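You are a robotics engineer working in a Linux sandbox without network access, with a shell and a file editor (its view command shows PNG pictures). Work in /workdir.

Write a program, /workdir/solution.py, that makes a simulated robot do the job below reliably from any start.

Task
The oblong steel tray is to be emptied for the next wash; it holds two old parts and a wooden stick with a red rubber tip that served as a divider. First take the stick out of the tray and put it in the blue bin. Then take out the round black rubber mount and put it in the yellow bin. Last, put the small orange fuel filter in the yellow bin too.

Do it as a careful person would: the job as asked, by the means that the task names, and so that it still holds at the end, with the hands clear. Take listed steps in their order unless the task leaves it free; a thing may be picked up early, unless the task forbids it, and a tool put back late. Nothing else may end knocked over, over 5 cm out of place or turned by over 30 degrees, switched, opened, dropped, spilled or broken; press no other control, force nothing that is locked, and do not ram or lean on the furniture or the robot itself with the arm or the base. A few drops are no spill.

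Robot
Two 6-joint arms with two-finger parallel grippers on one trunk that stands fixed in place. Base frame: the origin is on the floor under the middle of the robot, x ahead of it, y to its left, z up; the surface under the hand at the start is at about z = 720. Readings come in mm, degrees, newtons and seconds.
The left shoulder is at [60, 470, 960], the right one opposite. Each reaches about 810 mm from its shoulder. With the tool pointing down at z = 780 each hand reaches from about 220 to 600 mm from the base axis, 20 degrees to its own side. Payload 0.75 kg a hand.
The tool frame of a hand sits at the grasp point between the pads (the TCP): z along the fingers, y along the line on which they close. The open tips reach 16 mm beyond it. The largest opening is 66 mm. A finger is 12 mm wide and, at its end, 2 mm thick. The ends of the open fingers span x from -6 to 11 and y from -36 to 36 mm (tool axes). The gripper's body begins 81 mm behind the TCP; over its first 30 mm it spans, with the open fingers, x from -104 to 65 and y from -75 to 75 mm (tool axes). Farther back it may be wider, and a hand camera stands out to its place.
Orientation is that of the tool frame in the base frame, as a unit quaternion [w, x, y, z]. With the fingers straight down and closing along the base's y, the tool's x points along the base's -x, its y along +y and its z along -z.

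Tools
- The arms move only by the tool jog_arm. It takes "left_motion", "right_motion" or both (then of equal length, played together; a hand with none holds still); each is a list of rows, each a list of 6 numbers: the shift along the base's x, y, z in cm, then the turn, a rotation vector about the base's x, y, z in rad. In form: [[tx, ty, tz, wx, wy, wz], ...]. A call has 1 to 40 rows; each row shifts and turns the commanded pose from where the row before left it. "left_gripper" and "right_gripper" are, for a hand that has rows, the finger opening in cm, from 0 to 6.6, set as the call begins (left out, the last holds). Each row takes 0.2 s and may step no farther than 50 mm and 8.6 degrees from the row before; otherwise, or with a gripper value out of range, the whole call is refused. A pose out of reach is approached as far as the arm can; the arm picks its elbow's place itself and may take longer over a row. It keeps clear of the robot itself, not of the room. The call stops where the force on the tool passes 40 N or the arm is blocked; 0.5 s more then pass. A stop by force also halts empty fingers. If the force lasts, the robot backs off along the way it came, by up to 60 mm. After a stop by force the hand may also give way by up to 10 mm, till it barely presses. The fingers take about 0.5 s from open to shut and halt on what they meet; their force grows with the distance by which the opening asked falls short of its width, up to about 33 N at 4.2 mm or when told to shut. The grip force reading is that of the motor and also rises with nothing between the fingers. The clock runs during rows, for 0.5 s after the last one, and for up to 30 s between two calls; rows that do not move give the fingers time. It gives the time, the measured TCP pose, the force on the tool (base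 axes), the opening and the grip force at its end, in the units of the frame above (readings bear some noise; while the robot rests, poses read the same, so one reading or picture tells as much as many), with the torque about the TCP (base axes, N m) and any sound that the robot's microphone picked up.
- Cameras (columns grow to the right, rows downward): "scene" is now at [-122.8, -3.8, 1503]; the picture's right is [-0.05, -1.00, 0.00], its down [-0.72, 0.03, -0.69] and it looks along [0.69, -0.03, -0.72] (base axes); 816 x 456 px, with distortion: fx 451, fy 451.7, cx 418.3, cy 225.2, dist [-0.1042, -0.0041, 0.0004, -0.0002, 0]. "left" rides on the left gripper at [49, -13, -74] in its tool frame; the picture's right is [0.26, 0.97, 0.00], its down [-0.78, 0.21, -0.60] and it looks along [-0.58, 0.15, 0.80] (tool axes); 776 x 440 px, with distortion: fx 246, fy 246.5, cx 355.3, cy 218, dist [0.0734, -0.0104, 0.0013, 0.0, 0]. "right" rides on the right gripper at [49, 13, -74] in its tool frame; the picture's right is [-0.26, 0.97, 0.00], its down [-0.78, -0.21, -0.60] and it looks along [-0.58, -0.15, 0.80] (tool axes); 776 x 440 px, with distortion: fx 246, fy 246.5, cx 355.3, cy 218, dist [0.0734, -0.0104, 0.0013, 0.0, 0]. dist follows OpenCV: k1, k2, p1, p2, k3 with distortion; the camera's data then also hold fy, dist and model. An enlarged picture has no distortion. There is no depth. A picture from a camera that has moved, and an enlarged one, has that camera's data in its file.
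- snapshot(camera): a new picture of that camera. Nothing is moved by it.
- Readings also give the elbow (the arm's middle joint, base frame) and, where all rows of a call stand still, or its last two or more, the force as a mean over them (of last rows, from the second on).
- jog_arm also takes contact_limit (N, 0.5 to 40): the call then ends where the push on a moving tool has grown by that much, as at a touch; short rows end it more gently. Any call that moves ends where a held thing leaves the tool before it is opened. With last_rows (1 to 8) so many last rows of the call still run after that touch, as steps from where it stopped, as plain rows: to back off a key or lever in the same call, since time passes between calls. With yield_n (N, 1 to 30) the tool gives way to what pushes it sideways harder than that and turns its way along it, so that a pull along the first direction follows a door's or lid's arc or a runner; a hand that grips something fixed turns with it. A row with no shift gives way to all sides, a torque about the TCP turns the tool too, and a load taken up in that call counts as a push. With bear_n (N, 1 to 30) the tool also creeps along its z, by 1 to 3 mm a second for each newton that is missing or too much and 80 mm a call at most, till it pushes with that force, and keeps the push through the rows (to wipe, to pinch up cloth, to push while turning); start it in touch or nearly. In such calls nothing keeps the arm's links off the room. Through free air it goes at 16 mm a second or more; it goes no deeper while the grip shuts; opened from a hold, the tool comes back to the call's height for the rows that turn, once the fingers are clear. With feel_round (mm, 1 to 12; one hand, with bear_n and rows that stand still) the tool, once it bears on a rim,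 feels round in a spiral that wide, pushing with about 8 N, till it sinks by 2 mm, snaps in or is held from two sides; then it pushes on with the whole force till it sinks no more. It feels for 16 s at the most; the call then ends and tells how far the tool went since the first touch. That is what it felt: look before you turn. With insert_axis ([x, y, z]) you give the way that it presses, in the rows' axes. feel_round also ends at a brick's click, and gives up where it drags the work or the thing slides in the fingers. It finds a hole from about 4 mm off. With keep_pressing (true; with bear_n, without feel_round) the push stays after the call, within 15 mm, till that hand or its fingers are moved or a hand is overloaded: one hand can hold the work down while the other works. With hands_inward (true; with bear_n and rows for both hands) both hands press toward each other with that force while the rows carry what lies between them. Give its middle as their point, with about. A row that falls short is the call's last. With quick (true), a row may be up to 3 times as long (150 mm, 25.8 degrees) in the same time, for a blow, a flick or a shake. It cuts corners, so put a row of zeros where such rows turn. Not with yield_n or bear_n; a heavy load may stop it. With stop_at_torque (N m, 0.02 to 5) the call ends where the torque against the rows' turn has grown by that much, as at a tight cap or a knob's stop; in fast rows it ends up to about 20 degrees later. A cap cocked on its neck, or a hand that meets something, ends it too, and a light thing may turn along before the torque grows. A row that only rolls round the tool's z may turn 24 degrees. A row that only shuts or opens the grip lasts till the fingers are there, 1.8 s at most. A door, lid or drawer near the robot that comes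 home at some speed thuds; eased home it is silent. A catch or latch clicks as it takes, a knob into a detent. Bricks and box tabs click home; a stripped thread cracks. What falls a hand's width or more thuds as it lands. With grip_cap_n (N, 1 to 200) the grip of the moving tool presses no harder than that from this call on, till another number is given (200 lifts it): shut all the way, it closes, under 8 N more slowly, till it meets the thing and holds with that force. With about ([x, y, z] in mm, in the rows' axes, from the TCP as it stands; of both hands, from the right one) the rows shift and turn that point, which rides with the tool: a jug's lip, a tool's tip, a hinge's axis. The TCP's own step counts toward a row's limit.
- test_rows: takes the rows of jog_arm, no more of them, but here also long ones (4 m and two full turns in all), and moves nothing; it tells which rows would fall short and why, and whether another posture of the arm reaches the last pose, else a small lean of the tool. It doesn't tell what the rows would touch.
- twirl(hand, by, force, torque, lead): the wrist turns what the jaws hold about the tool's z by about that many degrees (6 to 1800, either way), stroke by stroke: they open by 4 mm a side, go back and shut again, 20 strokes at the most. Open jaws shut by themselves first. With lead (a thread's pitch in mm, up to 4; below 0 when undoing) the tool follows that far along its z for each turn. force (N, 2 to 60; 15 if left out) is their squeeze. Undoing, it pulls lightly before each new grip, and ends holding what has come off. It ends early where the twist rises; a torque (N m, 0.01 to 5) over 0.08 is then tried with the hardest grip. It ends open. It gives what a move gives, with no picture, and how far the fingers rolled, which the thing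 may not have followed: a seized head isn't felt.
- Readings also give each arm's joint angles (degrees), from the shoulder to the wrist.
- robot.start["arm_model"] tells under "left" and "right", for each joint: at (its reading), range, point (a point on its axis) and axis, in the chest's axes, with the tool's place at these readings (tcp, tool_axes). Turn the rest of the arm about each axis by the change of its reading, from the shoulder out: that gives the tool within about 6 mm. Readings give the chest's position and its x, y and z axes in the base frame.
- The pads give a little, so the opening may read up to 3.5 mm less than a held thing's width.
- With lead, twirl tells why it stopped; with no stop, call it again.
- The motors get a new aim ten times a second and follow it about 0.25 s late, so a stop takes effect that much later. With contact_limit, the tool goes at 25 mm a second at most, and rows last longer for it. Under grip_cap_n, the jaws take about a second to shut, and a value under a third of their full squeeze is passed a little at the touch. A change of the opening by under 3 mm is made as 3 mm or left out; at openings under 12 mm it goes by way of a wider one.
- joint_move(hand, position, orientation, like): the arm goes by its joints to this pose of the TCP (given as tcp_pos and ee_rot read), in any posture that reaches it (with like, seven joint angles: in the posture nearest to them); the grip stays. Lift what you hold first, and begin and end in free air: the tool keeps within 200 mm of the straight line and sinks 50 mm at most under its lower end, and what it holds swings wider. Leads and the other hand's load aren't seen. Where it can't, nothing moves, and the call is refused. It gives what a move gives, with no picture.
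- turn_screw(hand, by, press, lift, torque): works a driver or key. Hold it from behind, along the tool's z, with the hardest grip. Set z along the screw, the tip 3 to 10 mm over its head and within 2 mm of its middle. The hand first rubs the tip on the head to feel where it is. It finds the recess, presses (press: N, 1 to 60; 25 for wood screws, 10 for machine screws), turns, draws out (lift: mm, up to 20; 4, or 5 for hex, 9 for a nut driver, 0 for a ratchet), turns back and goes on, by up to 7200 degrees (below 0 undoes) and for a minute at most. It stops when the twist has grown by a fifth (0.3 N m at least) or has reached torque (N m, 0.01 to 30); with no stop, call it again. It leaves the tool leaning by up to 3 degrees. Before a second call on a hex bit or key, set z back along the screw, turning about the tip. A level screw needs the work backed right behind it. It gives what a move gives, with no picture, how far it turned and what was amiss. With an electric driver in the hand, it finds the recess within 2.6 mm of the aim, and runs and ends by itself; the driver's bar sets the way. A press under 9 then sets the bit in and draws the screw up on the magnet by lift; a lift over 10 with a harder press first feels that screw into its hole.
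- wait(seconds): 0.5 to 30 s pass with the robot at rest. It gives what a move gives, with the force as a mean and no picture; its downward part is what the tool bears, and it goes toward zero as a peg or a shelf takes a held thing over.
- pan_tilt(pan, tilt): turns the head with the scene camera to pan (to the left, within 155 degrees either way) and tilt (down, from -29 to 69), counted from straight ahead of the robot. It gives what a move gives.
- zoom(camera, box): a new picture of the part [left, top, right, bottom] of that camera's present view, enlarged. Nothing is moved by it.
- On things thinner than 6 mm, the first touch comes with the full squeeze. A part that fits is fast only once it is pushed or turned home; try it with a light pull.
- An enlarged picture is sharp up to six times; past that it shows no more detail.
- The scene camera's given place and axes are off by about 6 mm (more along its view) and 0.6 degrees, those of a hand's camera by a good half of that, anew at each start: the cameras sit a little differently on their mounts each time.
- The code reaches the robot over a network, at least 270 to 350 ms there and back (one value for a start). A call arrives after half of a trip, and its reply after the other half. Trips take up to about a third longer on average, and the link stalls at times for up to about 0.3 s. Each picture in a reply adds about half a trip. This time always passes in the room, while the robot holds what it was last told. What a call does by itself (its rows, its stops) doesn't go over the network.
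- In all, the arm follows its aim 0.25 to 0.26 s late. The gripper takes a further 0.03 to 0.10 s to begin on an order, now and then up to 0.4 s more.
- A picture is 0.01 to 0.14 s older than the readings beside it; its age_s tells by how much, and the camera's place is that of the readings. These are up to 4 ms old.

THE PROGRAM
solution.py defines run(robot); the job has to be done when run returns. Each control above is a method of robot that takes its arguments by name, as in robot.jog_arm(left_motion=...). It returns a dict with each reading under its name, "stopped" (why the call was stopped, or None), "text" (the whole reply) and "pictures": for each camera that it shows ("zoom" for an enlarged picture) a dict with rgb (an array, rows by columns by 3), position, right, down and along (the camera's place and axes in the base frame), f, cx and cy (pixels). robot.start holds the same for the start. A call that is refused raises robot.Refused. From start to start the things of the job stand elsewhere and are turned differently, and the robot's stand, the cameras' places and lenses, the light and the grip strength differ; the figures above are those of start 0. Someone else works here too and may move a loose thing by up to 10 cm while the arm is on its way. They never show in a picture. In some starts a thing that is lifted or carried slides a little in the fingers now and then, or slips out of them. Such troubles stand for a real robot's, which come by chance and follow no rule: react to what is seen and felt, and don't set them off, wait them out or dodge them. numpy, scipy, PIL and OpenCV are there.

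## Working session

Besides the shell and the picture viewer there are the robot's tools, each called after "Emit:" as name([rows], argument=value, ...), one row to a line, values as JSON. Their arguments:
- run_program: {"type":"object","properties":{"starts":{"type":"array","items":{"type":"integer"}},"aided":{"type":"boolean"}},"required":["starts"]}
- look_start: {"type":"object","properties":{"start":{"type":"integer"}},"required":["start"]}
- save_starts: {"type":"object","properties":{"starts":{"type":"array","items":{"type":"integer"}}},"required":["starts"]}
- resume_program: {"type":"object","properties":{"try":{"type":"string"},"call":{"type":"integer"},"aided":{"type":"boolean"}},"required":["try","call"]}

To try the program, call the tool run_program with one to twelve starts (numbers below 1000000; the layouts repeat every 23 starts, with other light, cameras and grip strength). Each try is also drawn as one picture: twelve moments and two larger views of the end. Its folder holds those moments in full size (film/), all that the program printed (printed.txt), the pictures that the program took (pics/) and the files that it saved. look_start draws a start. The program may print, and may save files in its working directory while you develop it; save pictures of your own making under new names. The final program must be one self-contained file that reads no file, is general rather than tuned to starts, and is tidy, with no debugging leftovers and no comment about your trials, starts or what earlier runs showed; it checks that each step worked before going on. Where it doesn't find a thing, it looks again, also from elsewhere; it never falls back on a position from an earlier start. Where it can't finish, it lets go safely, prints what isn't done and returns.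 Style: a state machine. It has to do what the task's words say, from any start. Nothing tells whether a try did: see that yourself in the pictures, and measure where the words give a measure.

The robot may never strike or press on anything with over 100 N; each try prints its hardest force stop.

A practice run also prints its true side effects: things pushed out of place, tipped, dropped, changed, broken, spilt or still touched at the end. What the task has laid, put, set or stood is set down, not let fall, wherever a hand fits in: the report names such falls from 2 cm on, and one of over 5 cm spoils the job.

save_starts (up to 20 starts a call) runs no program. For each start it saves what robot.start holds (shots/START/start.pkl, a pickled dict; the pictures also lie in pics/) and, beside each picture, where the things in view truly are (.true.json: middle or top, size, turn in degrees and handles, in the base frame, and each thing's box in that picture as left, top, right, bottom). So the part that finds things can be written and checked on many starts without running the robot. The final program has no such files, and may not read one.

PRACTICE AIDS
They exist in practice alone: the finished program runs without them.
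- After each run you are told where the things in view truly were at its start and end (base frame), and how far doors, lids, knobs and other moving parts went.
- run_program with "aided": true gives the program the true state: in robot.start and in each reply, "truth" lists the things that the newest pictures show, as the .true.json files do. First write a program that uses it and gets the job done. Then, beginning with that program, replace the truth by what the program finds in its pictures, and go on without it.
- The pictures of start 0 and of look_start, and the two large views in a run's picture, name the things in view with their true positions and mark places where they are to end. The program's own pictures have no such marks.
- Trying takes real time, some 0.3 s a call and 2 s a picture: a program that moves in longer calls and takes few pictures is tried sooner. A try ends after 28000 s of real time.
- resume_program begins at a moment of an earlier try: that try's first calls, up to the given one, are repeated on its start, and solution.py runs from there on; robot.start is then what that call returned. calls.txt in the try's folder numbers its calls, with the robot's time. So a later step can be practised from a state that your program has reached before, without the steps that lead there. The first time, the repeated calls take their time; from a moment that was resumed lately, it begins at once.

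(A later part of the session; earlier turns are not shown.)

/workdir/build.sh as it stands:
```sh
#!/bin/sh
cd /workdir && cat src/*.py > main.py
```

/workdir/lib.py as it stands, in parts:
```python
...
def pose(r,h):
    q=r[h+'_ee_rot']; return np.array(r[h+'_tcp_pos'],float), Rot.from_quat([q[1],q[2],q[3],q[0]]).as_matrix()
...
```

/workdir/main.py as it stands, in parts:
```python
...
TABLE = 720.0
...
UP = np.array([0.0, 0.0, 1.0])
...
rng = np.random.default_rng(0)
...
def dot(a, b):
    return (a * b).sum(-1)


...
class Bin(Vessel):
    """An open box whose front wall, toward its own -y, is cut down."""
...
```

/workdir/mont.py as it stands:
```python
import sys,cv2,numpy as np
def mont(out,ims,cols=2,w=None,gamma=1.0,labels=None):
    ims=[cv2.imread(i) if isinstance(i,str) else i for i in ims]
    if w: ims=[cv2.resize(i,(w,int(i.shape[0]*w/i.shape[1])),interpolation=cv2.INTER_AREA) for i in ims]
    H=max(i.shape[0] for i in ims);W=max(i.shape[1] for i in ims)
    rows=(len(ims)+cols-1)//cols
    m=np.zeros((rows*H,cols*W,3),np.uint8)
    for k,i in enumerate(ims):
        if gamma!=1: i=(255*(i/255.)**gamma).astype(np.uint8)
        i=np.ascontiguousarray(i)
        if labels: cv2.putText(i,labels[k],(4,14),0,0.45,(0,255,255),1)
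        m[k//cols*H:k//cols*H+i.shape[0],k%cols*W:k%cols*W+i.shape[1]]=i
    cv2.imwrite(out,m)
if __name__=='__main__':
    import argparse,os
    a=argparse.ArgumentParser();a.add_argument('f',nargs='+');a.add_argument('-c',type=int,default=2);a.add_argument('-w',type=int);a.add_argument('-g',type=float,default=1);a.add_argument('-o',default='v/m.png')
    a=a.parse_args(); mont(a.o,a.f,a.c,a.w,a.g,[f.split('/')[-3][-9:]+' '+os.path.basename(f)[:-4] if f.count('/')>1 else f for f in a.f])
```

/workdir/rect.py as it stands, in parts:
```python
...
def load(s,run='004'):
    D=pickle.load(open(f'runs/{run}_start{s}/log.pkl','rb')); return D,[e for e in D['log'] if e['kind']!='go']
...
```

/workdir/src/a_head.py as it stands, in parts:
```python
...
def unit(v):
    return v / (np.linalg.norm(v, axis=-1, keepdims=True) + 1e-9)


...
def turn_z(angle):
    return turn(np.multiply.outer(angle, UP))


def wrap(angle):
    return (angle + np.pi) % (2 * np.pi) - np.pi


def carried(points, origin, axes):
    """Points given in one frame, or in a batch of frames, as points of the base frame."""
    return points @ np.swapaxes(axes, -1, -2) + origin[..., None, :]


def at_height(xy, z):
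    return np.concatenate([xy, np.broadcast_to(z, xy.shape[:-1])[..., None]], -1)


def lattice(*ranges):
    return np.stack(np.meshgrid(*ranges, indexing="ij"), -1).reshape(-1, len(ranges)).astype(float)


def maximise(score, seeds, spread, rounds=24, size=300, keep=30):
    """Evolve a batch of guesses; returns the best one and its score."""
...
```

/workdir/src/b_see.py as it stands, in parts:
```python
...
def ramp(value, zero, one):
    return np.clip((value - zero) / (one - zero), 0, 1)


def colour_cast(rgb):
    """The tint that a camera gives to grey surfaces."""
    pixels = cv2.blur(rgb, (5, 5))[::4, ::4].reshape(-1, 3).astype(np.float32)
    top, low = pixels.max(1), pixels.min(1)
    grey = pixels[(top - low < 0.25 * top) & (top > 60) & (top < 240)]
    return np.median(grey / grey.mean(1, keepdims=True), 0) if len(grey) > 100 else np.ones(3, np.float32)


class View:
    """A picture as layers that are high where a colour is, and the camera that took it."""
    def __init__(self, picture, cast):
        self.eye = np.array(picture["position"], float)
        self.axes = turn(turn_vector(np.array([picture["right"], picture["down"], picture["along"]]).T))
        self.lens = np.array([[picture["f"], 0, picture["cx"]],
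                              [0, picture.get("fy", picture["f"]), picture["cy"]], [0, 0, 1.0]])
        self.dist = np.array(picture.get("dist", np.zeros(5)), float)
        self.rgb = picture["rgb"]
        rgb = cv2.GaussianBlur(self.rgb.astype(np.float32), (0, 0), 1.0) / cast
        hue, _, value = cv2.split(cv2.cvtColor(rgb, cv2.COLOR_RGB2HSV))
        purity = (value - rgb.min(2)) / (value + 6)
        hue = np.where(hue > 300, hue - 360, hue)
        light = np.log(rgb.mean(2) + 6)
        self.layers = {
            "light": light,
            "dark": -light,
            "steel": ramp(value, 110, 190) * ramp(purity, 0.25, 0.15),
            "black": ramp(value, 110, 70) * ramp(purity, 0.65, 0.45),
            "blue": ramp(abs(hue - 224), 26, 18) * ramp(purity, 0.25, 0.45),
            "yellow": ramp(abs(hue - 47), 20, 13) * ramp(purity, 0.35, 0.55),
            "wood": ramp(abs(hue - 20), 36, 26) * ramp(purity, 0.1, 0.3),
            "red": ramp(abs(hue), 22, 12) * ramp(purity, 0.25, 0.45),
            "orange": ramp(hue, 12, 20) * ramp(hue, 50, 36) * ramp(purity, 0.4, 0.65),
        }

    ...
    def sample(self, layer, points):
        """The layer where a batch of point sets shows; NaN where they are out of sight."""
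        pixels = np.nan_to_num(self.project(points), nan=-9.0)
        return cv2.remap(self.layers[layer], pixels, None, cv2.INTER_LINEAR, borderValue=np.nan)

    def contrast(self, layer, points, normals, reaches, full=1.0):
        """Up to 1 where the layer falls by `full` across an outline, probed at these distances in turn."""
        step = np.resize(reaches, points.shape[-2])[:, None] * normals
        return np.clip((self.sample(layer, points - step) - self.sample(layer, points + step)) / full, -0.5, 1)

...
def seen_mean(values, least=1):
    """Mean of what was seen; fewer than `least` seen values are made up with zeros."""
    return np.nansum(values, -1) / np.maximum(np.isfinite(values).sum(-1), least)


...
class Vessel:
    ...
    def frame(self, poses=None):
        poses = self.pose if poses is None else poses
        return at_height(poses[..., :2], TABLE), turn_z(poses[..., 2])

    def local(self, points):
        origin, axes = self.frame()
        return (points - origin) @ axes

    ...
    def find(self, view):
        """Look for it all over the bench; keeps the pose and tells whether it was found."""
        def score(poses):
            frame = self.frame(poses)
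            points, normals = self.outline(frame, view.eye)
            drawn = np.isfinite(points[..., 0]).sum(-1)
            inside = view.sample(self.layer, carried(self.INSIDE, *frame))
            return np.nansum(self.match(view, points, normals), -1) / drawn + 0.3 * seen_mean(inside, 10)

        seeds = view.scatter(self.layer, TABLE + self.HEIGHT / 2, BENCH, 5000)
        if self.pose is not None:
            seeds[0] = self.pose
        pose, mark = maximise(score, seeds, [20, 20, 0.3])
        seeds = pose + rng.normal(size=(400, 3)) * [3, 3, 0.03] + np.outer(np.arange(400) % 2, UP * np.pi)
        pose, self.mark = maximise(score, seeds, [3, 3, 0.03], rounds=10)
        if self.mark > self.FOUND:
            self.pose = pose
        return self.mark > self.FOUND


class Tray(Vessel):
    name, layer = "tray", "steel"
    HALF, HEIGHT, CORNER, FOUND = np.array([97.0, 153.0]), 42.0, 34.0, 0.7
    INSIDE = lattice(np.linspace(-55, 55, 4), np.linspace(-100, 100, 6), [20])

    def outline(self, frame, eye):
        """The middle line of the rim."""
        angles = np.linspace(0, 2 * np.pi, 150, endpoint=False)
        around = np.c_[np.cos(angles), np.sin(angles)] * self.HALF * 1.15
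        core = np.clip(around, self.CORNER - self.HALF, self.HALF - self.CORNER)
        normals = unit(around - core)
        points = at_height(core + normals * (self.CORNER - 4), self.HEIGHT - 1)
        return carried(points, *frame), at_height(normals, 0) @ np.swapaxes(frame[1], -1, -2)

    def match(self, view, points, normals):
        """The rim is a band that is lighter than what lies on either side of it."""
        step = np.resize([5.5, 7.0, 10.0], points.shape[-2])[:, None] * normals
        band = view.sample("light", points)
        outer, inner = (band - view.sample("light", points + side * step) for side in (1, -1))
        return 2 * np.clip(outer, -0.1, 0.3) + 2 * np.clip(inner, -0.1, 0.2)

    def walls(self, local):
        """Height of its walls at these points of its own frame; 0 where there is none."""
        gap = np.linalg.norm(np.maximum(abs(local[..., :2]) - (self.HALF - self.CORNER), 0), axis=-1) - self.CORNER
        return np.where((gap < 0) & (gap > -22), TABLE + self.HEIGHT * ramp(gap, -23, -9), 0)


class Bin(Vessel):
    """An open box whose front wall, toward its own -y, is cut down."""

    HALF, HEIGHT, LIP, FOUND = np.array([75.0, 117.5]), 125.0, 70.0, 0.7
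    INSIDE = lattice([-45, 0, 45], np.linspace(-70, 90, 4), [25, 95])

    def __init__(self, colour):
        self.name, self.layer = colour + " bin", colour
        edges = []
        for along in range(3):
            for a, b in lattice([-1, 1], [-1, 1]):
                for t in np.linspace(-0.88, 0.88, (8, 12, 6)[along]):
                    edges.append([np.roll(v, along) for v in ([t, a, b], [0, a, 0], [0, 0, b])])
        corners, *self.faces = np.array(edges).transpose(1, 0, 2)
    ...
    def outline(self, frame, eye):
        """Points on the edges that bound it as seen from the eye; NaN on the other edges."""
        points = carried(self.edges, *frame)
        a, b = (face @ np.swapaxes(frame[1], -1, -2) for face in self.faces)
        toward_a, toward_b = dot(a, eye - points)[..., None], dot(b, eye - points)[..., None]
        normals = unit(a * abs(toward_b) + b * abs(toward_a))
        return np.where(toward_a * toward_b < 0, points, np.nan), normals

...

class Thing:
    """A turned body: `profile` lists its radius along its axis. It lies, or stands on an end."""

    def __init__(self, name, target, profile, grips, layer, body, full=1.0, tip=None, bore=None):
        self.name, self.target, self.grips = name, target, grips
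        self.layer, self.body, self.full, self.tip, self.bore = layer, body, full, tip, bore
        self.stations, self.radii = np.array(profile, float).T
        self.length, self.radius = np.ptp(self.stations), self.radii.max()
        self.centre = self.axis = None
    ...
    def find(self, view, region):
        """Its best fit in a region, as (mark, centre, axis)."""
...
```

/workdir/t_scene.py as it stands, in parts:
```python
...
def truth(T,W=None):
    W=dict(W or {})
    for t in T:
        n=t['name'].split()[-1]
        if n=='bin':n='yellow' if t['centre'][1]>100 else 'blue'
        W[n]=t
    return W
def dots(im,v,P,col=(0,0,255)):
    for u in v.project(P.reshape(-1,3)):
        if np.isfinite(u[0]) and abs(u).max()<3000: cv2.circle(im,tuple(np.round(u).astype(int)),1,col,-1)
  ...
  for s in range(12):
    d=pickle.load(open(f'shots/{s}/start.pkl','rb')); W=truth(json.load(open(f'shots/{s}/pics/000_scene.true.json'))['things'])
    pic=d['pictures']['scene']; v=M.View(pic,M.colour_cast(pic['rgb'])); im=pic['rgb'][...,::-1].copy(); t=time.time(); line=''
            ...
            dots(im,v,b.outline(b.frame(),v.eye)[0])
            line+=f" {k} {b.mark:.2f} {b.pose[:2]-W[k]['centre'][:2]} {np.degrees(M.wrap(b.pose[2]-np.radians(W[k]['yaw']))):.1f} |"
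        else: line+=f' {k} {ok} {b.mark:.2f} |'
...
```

View /workdir/v/m.png

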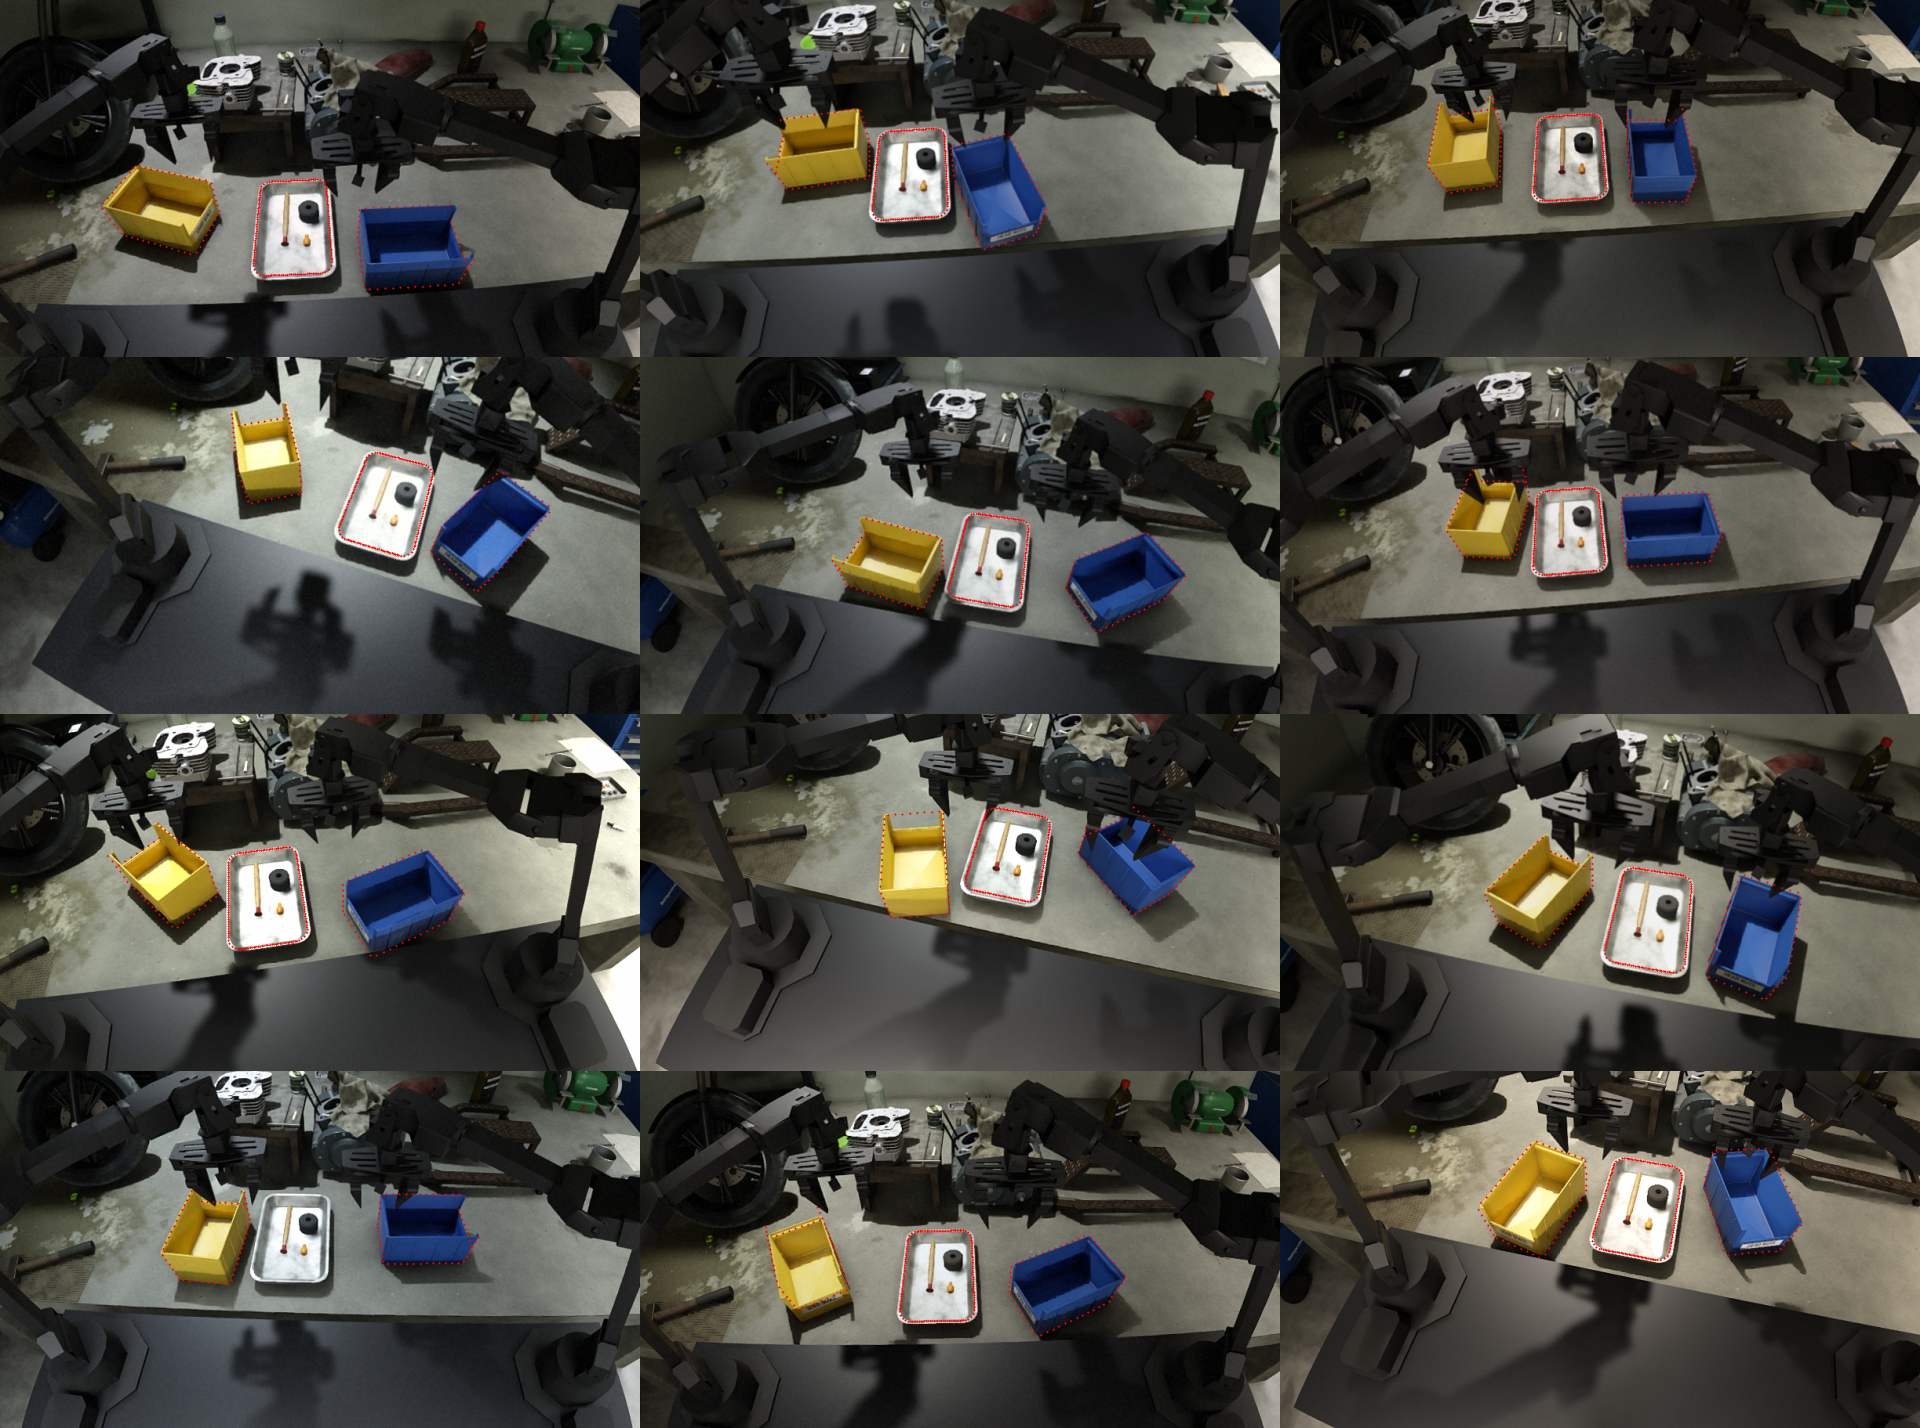

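```bash
cd /workdir && cat > t_geo.py <<'E'
from t_scene import *
from rect import load
out=[]
for s in(0,7,8):
    D,E=load(s); W=truth(D['start']['truth']); cast=M.colour_cast(E[0]['pic']['rgb'])
    for i,k,b in((1,'tray',M.Tray()),(3,'blue',M.Bin('blue')),(4,'yellow',M.Bin('yellow'))):
        v=M.View(E[i]['pic'],cast); b.FOUND=0; b.find(v); im=v.rgb[...,::-1].copy(); dots(im,v,b.outline(b.frame(),v.eye)[0]); out.append(im)
        print(s,f" {k} {b.mark:.2f} {b.pose[:2]-W[k]['centre'][:2]} {np.degrees(M.wrap(b.pose[2]-np.radians(W[k]['yaw']))):.1f}")
mont('v/m.png',out,3,w=660,gamma=.8)
E
python3 t_geo.py
```

```text
0  tray 0.84 [0.6 3.6] -179.4
0  blue 1.12 [6.4 1.4] 0.9
0  yellow 1.18 [-3.2 -0.1] -0.1
7  tray 0.71 [13.3  2.1] -1.1
7  blue 1.25 [11.4 -2.7] 0.5
7  yellow 1.13 [6.1 1.3] -0.1
8  tray 0.74 [-4.5 12.2] -1.5
8  blue 1.09 [-8.5 10.8] 1.2
8  yellow 1.13 [-8.4 12.8] 0.5
```

View /workdir/v/m.png

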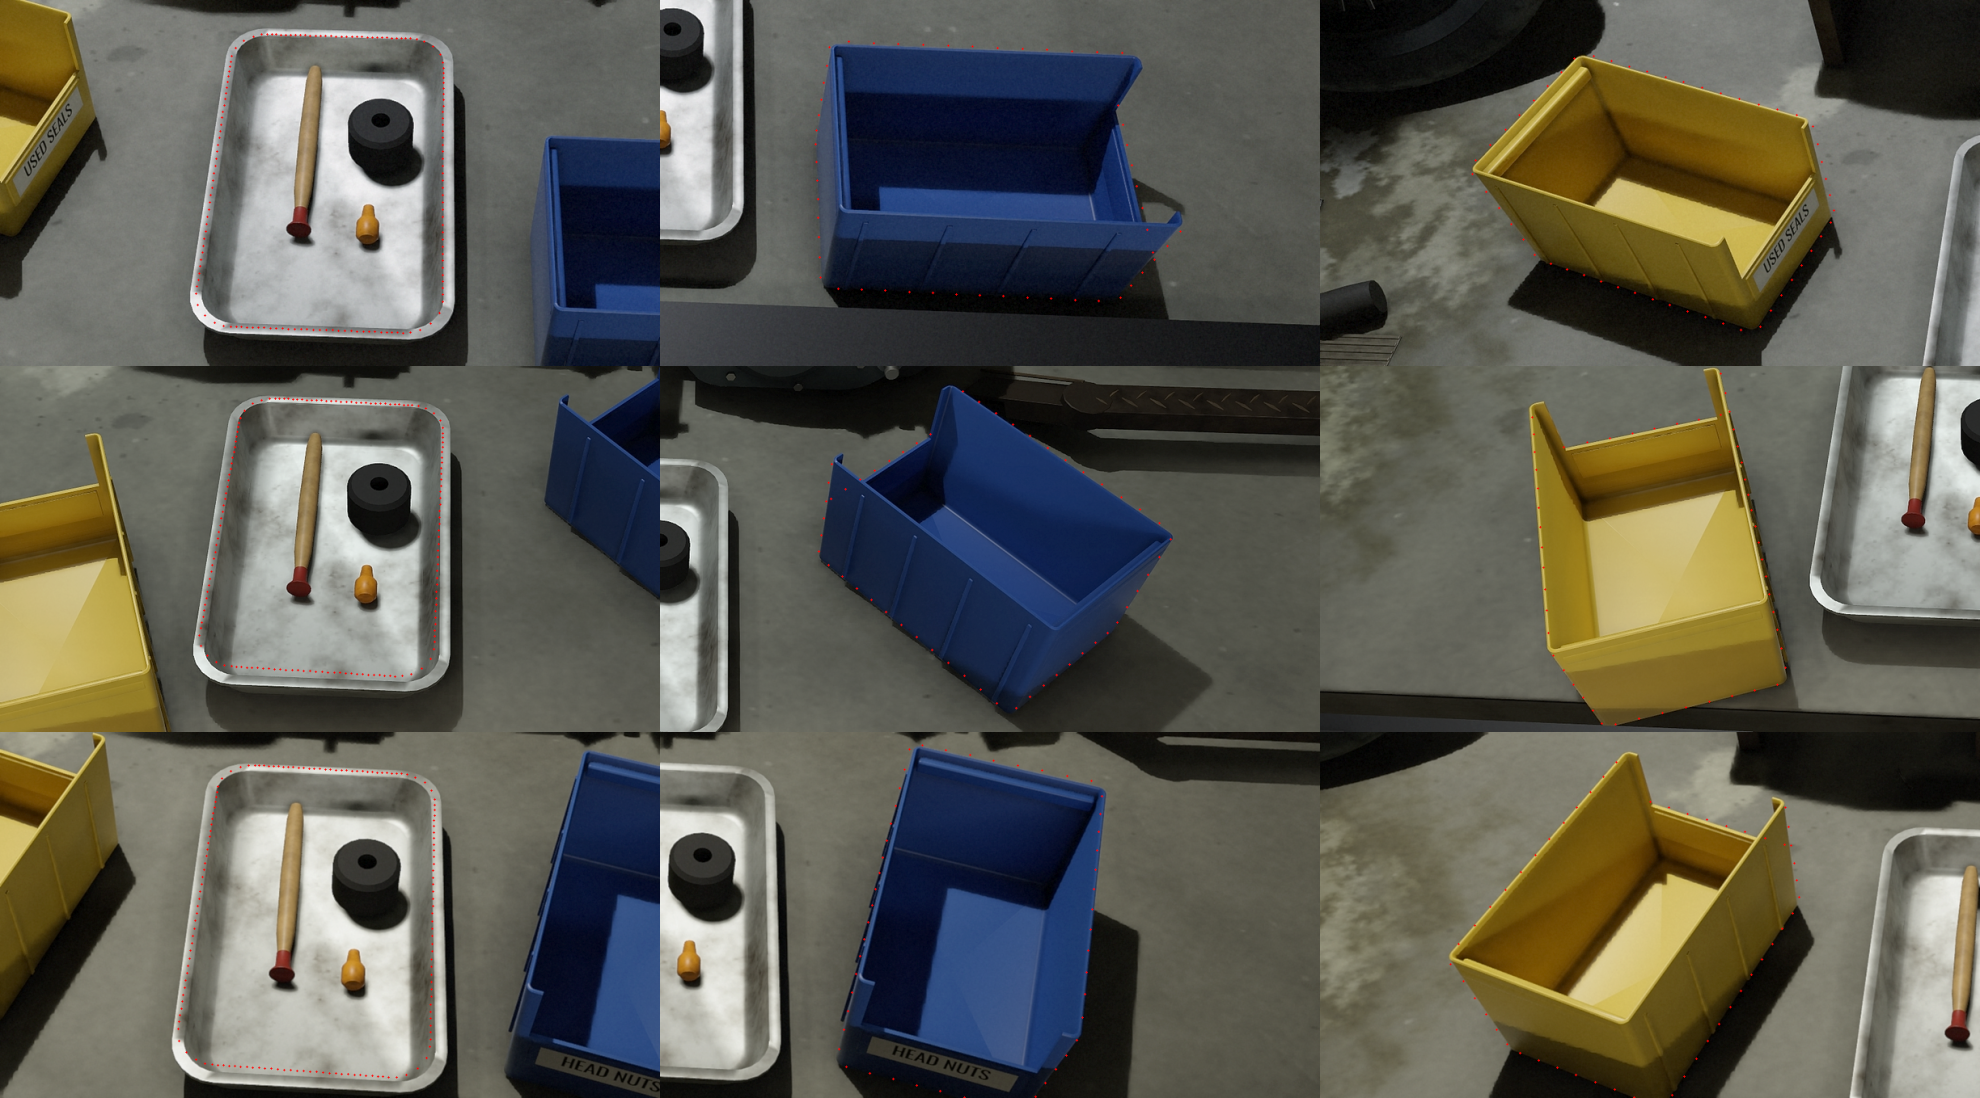

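```bash
cd /workdir && cat > t_shape.py <<'E'
from t_scene import *
from rect import load
V=[]
for s in(0,1,2,3,7,8):
    D,E=load(s); W=truth(D['start']['truth']); cast=M.colour_cast(E[0]['pic']['rgb'])
    V.append((s,W,{k:M.View(E[i]['pic'],cast) for i,k in((1,'tray'),(3,'blue'),(4,'yellow'))}))
def trayout(X):
    n=len(X); a=np.linspace(0,2*np.pi,200,endpoint=False); H=X[:,None,3:5]; C=X[:,None,5:6]
    ar=np.c_[np.cos(a),np.sin(a)]*H*1.5; core=np.clip(ar,C-H,H-C); N=M.unit(ar-core)
    P=M.at_height(core+N*C,41); R=M.turn_z(X[:,2]); return M.carried(P,M.at_height(X[:,:2],720),R),M.at_height(N,0)@np.swapaxes(R,-1,-2)
for s,W,v in V:
    v=v['tray']
    def sc(X):
        P,N=trayout(X); return M.seen_mean(v.contrast('light',P,N,[1,2,3],.8))
    x0=np.r_[W['tray']['centre'][:2],np.pi/2,100,157,36]; sd=np.array([8,8,.01,3,3,3])
    x,m=M.maximise(sc,x0+M.rng.normal(size=(5000,6))*sd,sd/2,40); 
    P,N=trayout(x[None]); prof=[np.nanmedian(np.exp(v.sample('light',P+N*d))) for d in range(-16,6)]
    print(s,x-np.r_[x0[:3],0,0,0],'%.2f'%m,np.array(prof).astype(int))
b0=M.Bin('blue'); raw=[]
for along in range(3):
    for a,b in M.lattice([-1,1],[-1,1]):
        for t in np.linspace(-.88,.88,(8,12,6)[along]): raw.append(np.roll([t,a,b],along))
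raw=np.array(raw); rise=(raw[:,2]+1)/2; front=(raw[:,1]==-1)&(raw[:,2]==1)
def edges(g):
    W,w,back,backb,fr,frb,lip,frl=g
    z=np.where(front,lip,rise*125); x=raw[:,0]*(w+(W-w)*rise); f=np.interp(z,[0,lip,125],[frb,frl,fr]); bk=backb+(back-backb)*rise
    return np.c_[x,-f+(raw[:,1]+1)/2*(f+bk),z]
g=np.array([75,72,117.5,114.5,110,114.5,70,117.]); B=[]
for s,W,v in V:
    for k in('blue','yellow'):
        b=M.Bin(k); b.edges=edges(g); b.find(v[k]); B.append((b,v[k],W[k]))
def tot(g,refit=False):
    t=0
    for b,v,_ in B:
        b.edges=edges(g)
        def sc(X): P,N=b.outline(b.frame(X),v.eye); return np.nansum(v.contrast(b.layer,P,N,[1,2,3]),-1)
        if refit: b.pose,_=M.maximise(sc,b.pose+M.rng.normal(size=(100,3))*[2,2,.01],[2,2,.01],8,100,10)
        t+=sc(b.pose[None])[0]
    return t
for it in range(6):
    t=tot(g,True)
    for i in range(8):
        c=[g+np.eye(8)[i]*d for d in np.arange(-3,3.1,.5)]; g=max(c,key=tot)
    print(t,g)
print(np.mean([(b.pose[:2]-w['centre'][:2])@M.turn_z(b.pose[2])[:2,:2] for b,v,w in B],0))
E
python3 t_shape.py
```

```text
0 [  1.7   1.7   0.   99.9 154.9  34.2] 0.82 [ 82  82  83  82  82  83  89 107 136 155 161 161 161 168 175 164 123  90  88  89  90  90]
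1 [-13.5  -5.7   0.   99.7 154.3  34.5] 0.83 [ 94  93  92  93  92  95 105 126 145 164 168 170 179 189 186 164 118  79  63  56  38  34]
2 [ -1.1   0.6   0.   98.7 153.6  33.7] 0.80 [ 87  86  86  87  86  85  91 110 133 147 152 152 153 161 165 151 119  89  86  87  88  89]
3 [ -7.5   1.4  -0.  100.4 155.7  34.5] 0.79 [ 88  87  87  89  91  93  98 127 157 174 180 181 181 188 194 180 142 106 101 101 102 102]
7 [  8.2   0.9   0.  101.4 158.3  34.5] 0.84 [ 73  72  72  72  73  73  80 102 125 137 139 139 140 149 151 140 104  71  69  70  70  70]
8 [ -9.7  11.3   0.  100.7 156.6  34.5] 0.79 [ 87  86  86  85  86  89  94 113 135 158 164 160 165 175 177 164 123  92  90  92  93  94]
419.49533 [ 75.   71.5 116.5 114.5 110.  113.   67.  115. ]
453.4129 [ 75.   71.  116.5 114.5 110.  113.   66.5 115. ]
458.22046 [ 75.   71.  116.5 114.5 110.  113.   66.5 115. ]
458.24115 [ 75.   71.  116.5 114.5 110.  113.   66.5 115. ]
458.29294 [ 75.   71.  116.5 114.5 110.  113.   66.5 115. ]
458.26016 [ 75.   71.  116.5 114.5 110.  113.   66.5 115. ]
[ 1.7 -1.8]
```

```bash
cd /workdir && python3 - <<'E'
p='/workdir/src/b_see.py'; s=open(p).read()
a=s.index('class Tray(Vessel):'); b=s.index('class Thing:')
s=s[:a]+'''class Tray(Vessel):
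    name, layer = "tray", "steel"
    HALF, HEIGHT, CORNER = np.array([100.0, 155.5]), 42.0, 34.0
    INSIDE = lattice(np.linspace(-55, 55, 4), np.linspace(-100, 100, 6), [20])

    def outline(self, frame, eye):
        """The outer edge of the rim, and the normals there."""
        angles = np.linspace(0, 2 * np.pi, 160, endpoint=False)
        around = np.c_[np.cos(angles), np.sin(angles)] * self.HALF * 1.2
        core = np.clip(around, self.CORNER - self.HALF, self.HALF - self.CORNER)
        normals = unit(around - core)
        points = at_height(core + normals * self.CORNER, self.HEIGHT - 1)
        return carried(points, *frame), at_height(normals, 0) @ np.swapaxes(frame[1], -1, -2)

    def match(self, view, points, normals):
        """The rim is a band that is lighter than what lies on either side of it."""
        outer = view.contrast("light", points, normals, [1.5, 3, 5, 2, 7, 30], 0.4)
        inner = view.contrast("light", points - 9 * normals, -normals, [2, 4.5], 0.3)
        return 0.65 * outer + 0.35 * inner

    def walls(self, local):
        """Height of its walls at these points of its own frame; 0 where there is none."""
        gap = np.linalg.norm(np.maximum(abs(local[..., :2]) - (self.HALF - self.CORNER), 0), axis=-1) - self.CORNER
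        return np.where((gap < 0) & (gap > -24), TABLE + self.HEIGHT * ramp(gap, -25, -10), 0)


class Bin(Vessel):
    """An open box whose front wall, toward its own -y, is cut down to a lip."""

    HALF, HEIGHT, LIP = np.array([75.0, 116.0]), 125.0, 67.0
    INSIDE = lattice([-45, 0, 45], np.linspace(-70, 90, 4), [25, 95])

    def __init__(self, colour):
        self.name, self.layer = colour + " bin", colour
        cube = [[np.roll(v, along) for v in ([t, a, b], [0, a, 0], [0, 0, b])]
                for along, count in enumerate((8, 12, 6)) for a, b in lattice([-1, 1], [-1, 1])
                for t in np.linspace(-0.88, 0.88, count)]
        spots, *self.faces = np.array(cube).transpose(1, 0, 2)
        x, y, z = spots.T
        z = np.where((y == -1) & (z == 1), self.LIP, (z + 1) / 2 * self.HEIGHT)
        width, rear, front = (np.interp(z, [0, self.LIP, self.HEIGHT], sizes)
                              for sizes in ([71, 73, 75], [114.5, 115.5, 116.5], [113, 115, 110]))
        self.edges = np.c_[x * width, (y + 1) / 2 * (front + rear) - front, z]

    def outline(self, frame, eye):
        """Points on the edges that bound it as seen from the eye; NaN on the other edges."""
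        points = carried(self.edges, *frame)
        a, b = (face @ np.swapaxes(frame[1], -1, -2) for face in self.faces)
        toward_a, toward_b = dot(a, eye - points)[..., None], dot(b, eye - points)[..., None]
        normals = unit(a * abs(toward_b) + b * abs(toward_a))
        return np.where(toward_a * toward_b < 0, points, np.nan), normals

    def match(self, view, points, normals):
        return view.contrast(self.layer, points, normals, [2, 4, 9, 3, 18])

    def walls(self, local):
        x, y = abs(local[..., 0]), local[..., 1]
        within = (x < self.HALF[0]) & (abs(y) < self.HALF[1])
        full = (x > self.HALF[0] - 6) | (y > self.HALF[1] - 13)
        return within * np.where(full, TABLE + self.HEIGHT, (y < 8 - self.HALF[1]) * (TABLE + self.LIP))


'''+s[b:]
s=s.replace('''        pose, mark = maximise(score, seeds, [20, 20, 0.3])
        seeds = pose + rng.normal(size=(400, 3)) * [3, 3, 0.03] + np.outer(np.arange(400) % 2, UP * np.pi)
        pose, self.mark = maximise(score, seeds, [3, 3, 0.03], rounds=10)
        if self.mark > self.FOUND:
            self.pose = pose
        return self.mark > self.FOUND
''','''        rough = maximise(score, seeds, [20, 20, 0.3])[0]
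        spread = np.array([8, 8, 0.05])
        fits = [maximise(score, rough + UP * flip + rng.normal(size=(1000, 3)) * spread, spread, rounds=12)
                for flip in (0, np.pi)]
        pose, self.mark = max(fits, key=lambda fit: fit[1])
        if self.mark > 0.7:
            self.pose = pose
        return self.mark > 0.7
''')
s=s.replace('''ramp(abs(hue - 47), 20, 13) * ramp(purity, 0.35, 0.55),''','''ramp(abs(hue - 47), 20, 13) * ramp(purity + 0.2 * ramp(value, 190, 240), 0.35, 0.55),''')
open(p,'w').write(s)
E
./build.sh; python3 t_scene.py
cat > t_fing.py <<'E'
from t_scene import *
from rect import load
from lib import pose
S=[]
for run,ss in(('005',range(12)),('004',(0,1,2,3,7,8))):
  for s in ss:
    D,E=load(s,run)
    for h in('left','right'):
        H=[e for e in E if e['c']==h and e['r'][h+'_opening']>30][:5]
        if not H or (run=='004' and h=='left'): continue
        cast=M.colour_cast(H[0]['pic']['rgb']); S.append([s,h,[(M.View(e['pic'],cast),pose(e['r'],h),e['r'][h+'_opening']) for e in H],np.zeros(3)])
def edges(g,w,eye):
    xi,yi,xo,yo,t0,t1=g; P=[];N=[]
    for sg in(1,-1):
        for a,b,n in(((t0,0,16),(t1,0,16),6),((t0,0,16),(xi,yi,-30),14),((t1,1,16),(xo,yo,-10),14)):
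            f=lambda v:(np.array(v,float)+[0,w/2,0])*[1,sg,1]
            p=np.linspace(f(a),f(b),n+2)[1:-1]; nn=M.unit(np.cross(f(b)-f(a),p-eye)); nn*=np.sign(M.dot(nn,p-f((0,4,-5))))[:,None]; P.append(p);N.append(nn)
    return np.vstack(P),np.vstack(N)
def sc(g,V,D):
    t=0
    for v,(p,R),w in V:
        P,N=edges(g,w,(v.eye-p)@R); t=t+M.seen_mean(v.contrast('dark',(P-D[:,None])@R.T+p,N@R.T,[.4,.8,1.4],.8))
    return t/len(V)
g=np.array([-14,3,12,10,-6,6.]); L=M.lattice(*[np.arange(-8,8.1,1)]*3)
for it in range(5):
    for e in S:
        LL=L if it<2 else e[3]+L[abs(L).max(1)<4]/3
        m=sc(g,e[2],LL); e[3]=LL[m.argmax()]
    mean=np.mean([e[3] for e in S],0)
    for rep in range(3):
      for i in range(6): g=max([g+np.eye(6)[i]*d for d in np.arange(-3,3.1,.5)/(1+(i>3)*2)],key=lambda g:sum(sc(g,e[2],e[3][None])[0] for e in S))
    print(g,mean,np.std([e[3] for e in S],0),np.mean([sc(g,e[2],e[3][None])[0] for e in S]).round(2))
for e in S: print(e[0],e[1],e[3],'%.2f'%sc(g,e[2],e[3][None])[0],end=' | ')
out=[]
for e in S[:3]+S[-3:]:
    v,(p,R),w=e[2][0]; im=np.ascontiguousarray(v.rgb[...,::-1]); dots(im,v,(edges(g,w,(v.eye-p)@R)[0]-e[3])@R.T+p); out.append(im[100:400,130:630])
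mont('v/m.png',out,3,gamma=.6)
E
python3 t_fing.py
```

```text
0  tray 0.96 [2.6 1.3] -179.1 | blue 1.14 [ 4.9 -2.9] 1.7 | yellow 1.13 [-6.6 -0.4] 0.7 | 1.1s
1  tray 1.03 [-14.2  -3.8] -179.9 | blue 1.08 [-10.6  -2.4] 1.1 | yellow 1.00 [-21.3  -9. ] 0.4 | 1.0s
2  tray 0.98 [-1.1  0.2] -179.8 | blue 1.15 [5.7 3. ] 0.1 | yellow 1.07 [-1.6 -7.7] 0.5 | 1.0s
3  tray False 0.68 | blue 1.10 [-7.8 -4. ] -1.4 | yellow 1.06 [-8.   0.5] -0.9 | 1.0s
4  tray 0.84 [ 4.8 -1.8] 179.5 | blue 1.20 [ 4.4 -7. ] 0.1 | yellow 1.02 [-0.3  1.2] 0.1 | 1.0s
5  tray 0.98 [ -6.8 -13.2] -0.7 | blue 1.18 [ -3.3 -10.7] 0.8 | yellow 0.88 [ -9.4 -20.6] 0.1 | 1.0s
6  tray 0.98 [-8.1  0.1] 0.3 | blue 1.02 [-5.1  6.5] 1.7 | yellow 1.13 [-13.2  -0.7] 0.2 | 1.0s
7  tray 0.80 [9.9 2.4] -0.1 | blue 0.99 [10.8 -0.4] 1.0 | yellow 1.08 [8.3 4.3] 1.5 | 1.0s
8  tray 0.91 [-11.6  10.4] -0.3 | blue 1.18 [-12.5   8.7] 1.3 | yellow 0.91 [-14.3   7.8] 0.5 | 1.0s
9  tray 0.76 [20.4 11.9] 180.0 | blue 1.04 [16.  3.] 1.2 | yellow 1.07 [11.  14.5] 1.4 | 1.1s
10  tray 0.98 [-13.7   4.7] 179.9 | blue 1.09 [-11.5   6.4] 0.4 | yellow 1.13 [-15.4   0.1] 0.4 | 1.0s
11  tray 0.93 [-2.5 -8. ] -1.1 | blue 1.01 [-4.5 -7.2] -3.0 | yellow 0.98 [ -0.5 -11.1] -0.8 | 1.1s
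[-16.5   3.   12.   10.   -3.8   6. ] [-1.2  0.4  0.3] [1.9 2.5 3.4] 0.74
[-17.    3.   12.   10.   -3.8   6. ] [-1.4  0.4  0.8] [1.7 2.6 3.1] 0.74
[-17.   3.  12.  10.  -4.   6.] [-1.4  0.3  0.5] [1.8 2.6 3.2] 0.76
[-17.    3.   12.   10.   -3.8   6. ] [-1.3  0.3  0.4] [1.8 2.6 3.3] 0.76
[-17.    3.   12.   10.   -3.8   6. ] [-1.3  0.3  0.3] [1.8 2.6 3.3] 0.76
0 left [-0.3  0.7 -0.7] 0.69 | 1 left [-0.3  0.7  1.7] 0.73 | 2 left [-0.7  2.3  0.3] 0.86 | 3 left [-2.   2.7  2. ] 0.64 | 4 left [-2.7 -2.3  0.7] 0.75 | 5 left [ 1.  -1.7 -4.3] 0.82 | 6 left [ 0.7  0.3 -4. ] 0.71 | 7 left [-2.   2.  -4.3] 0.84 | 8 left [ 2.3 -3.3 -0.3] 0.82 | 9 left [-2.7  4.3 -2.3] 0.82 | 10 left [-4.  -0.3  4.3] 0.73 | 11 left [-0.   0.3  0.3] 0.69 | 0 right [-2.7  1.  -5.3] 0.66 | 1 right [0.  2.  3.7] 0.77 | 2 right [-5.3 -6.   6.3] 0.81 | 3 right [-0.3  4.7  3.3] 0.80 | 7 right [-2.  -1.7  0.7] 0.69 | 8 right [-1.7 -1.   3.7] 0.84 | 
```

View /workdir/v/m.png

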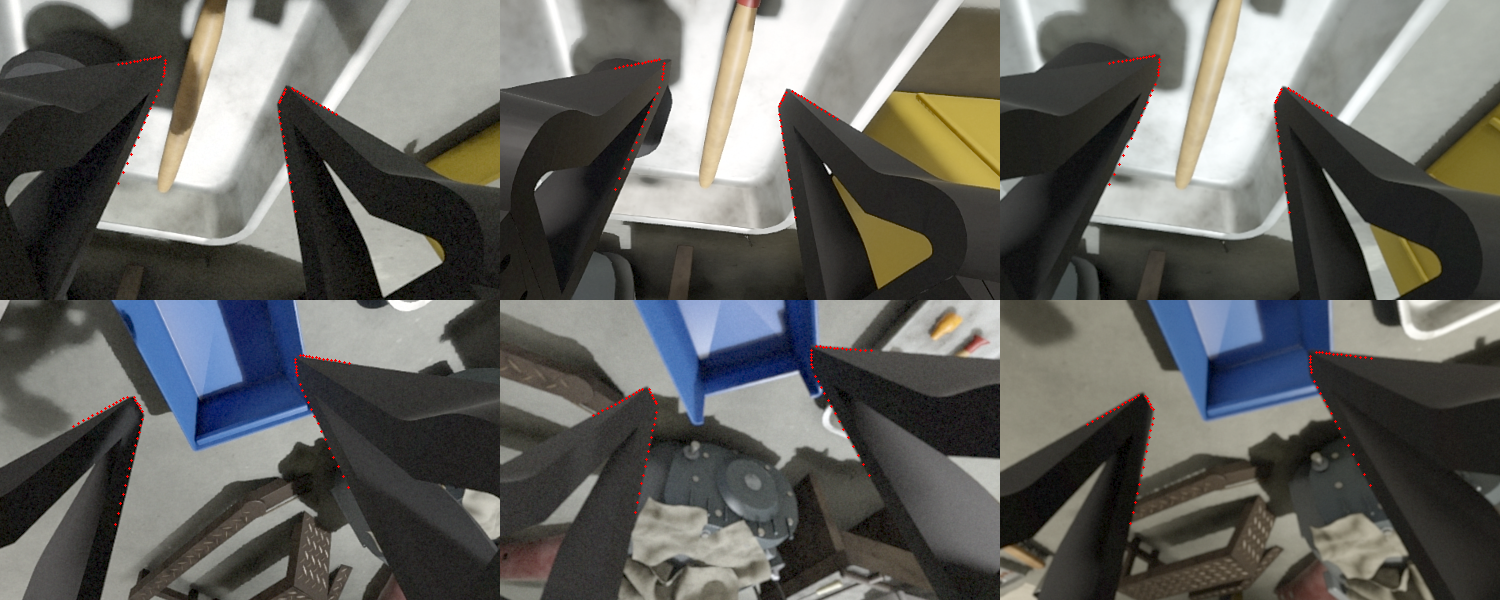

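```bash
cd /workdir && python3 - <<'E'
s=open('t_fing.py').read()
s=s.replace("""    for rep in range(3):
      for i in range(6): g=max([g+np.eye(6)[i]*d for d in np.arange(-3,3.1,.5)/(1+(i>3)*2)],key=lambda g:sum(sc(g,e[2],e[3][None])[0] for e in S))
""","""    for e in S: e[3]=e[3]-mean
    g=M.maximise(lambda G:np.array([sum(sc(g,e[2][:3],e[3][None])[0] for e in S) for g in G]),g+M.rng.normal(size=(60,6))*[3,3,3,3,.5,.5],np.array([3,3,3,3,.5,.5]),10,30,6)[0]
""").replace("g=np.array([-14,3,12,10,-6,6.])","g=np.array([-20,6,13,10,-3,7.])").replace("for e in S: print(e[0]","for e in S[:0]: print(e[0]")
open('t_fing.py','w').write(s)
E
python3 t_fing.py
python3 - <<'E'
from t_scene import *
for s in (3,7,9,4):
    d=pickle.load(open(f'shots/{s}/start.pkl','rb')); W=truth(json.load(open(f'shots/{s}/pics/000_scene.true.json'))['things'])
    pic=d['pictures']['scene']; v=M.View(pic,M.colour_cast(pic['rgb'])); b=M.Tray(); L=[]
    for k in range(6):
        b.pose=None; b.find(v); L.append((round(float(b.mark),2),None if b.pose is None else (b.pose[:2]-W['tray']['centre'][:2]).round().tolist()))
    print(s,L)
E
```

```text
[-20.2   5.   12.6  11.1  -2.5   7.2] [ 0.4  0.1 -1.3] [1.9 2.6 3.5] 0.74
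[-20.    4.9  12.8  10.9  -2.    7.1] [ 0.1  0.  -0.3] [1.9 2.6 3.3] 0.74
[-20.    5.1  12.5  11.7  -2.9   7.2] [ 0.   0.2 -0.1] [1.9 2.6 3.3] 0.75
[-20.8   5.3  12.   14.2  -3.    6.6] [-0.   0.2  0. ] [2.  2.6 3.5] 0.74
[-17.8   4.2  12.2  13.2  -3.1   6.7] [-0.2  0.2  0.2] [2.  2.6 3.4] 0.74
3 [(0.85, [-6.0, 1.0]), (0.85, [-6.0, 1.0]), (0.85, [-5.0, 1.0]), (0.85, [-5.0, 1.0]), (0.85, [-5.0, 1.0]), (0.68, None)]
7 [(0.8, [10.0, 3.0]), (0.8, [10.0, 3.0]), (0.8, [10.0, 3.0]), (0.8, [10.0, 3.0]), (0.8, [10.0, 2.0]), (0.8, [10.0, 2.0])]
9 [(0.76, [21.0, 12.0]), (0.76, [21.0, 12.0]), (0.76, [20.0, 12.0]), (0.76, [21.0, 12.0]), (0.76, [20.0, 12.0]), (0.76, [20.0, 12.0])]
4 [(0.84, [5.0, -2.0]), (0.84, [5.0, -2.0]), (0.84, [5.0, -2.0]), (0.84, [5.0, -2.0]), (0.83, [5.0, -2.0]), (0.84, [5.0, -2.0])]
```

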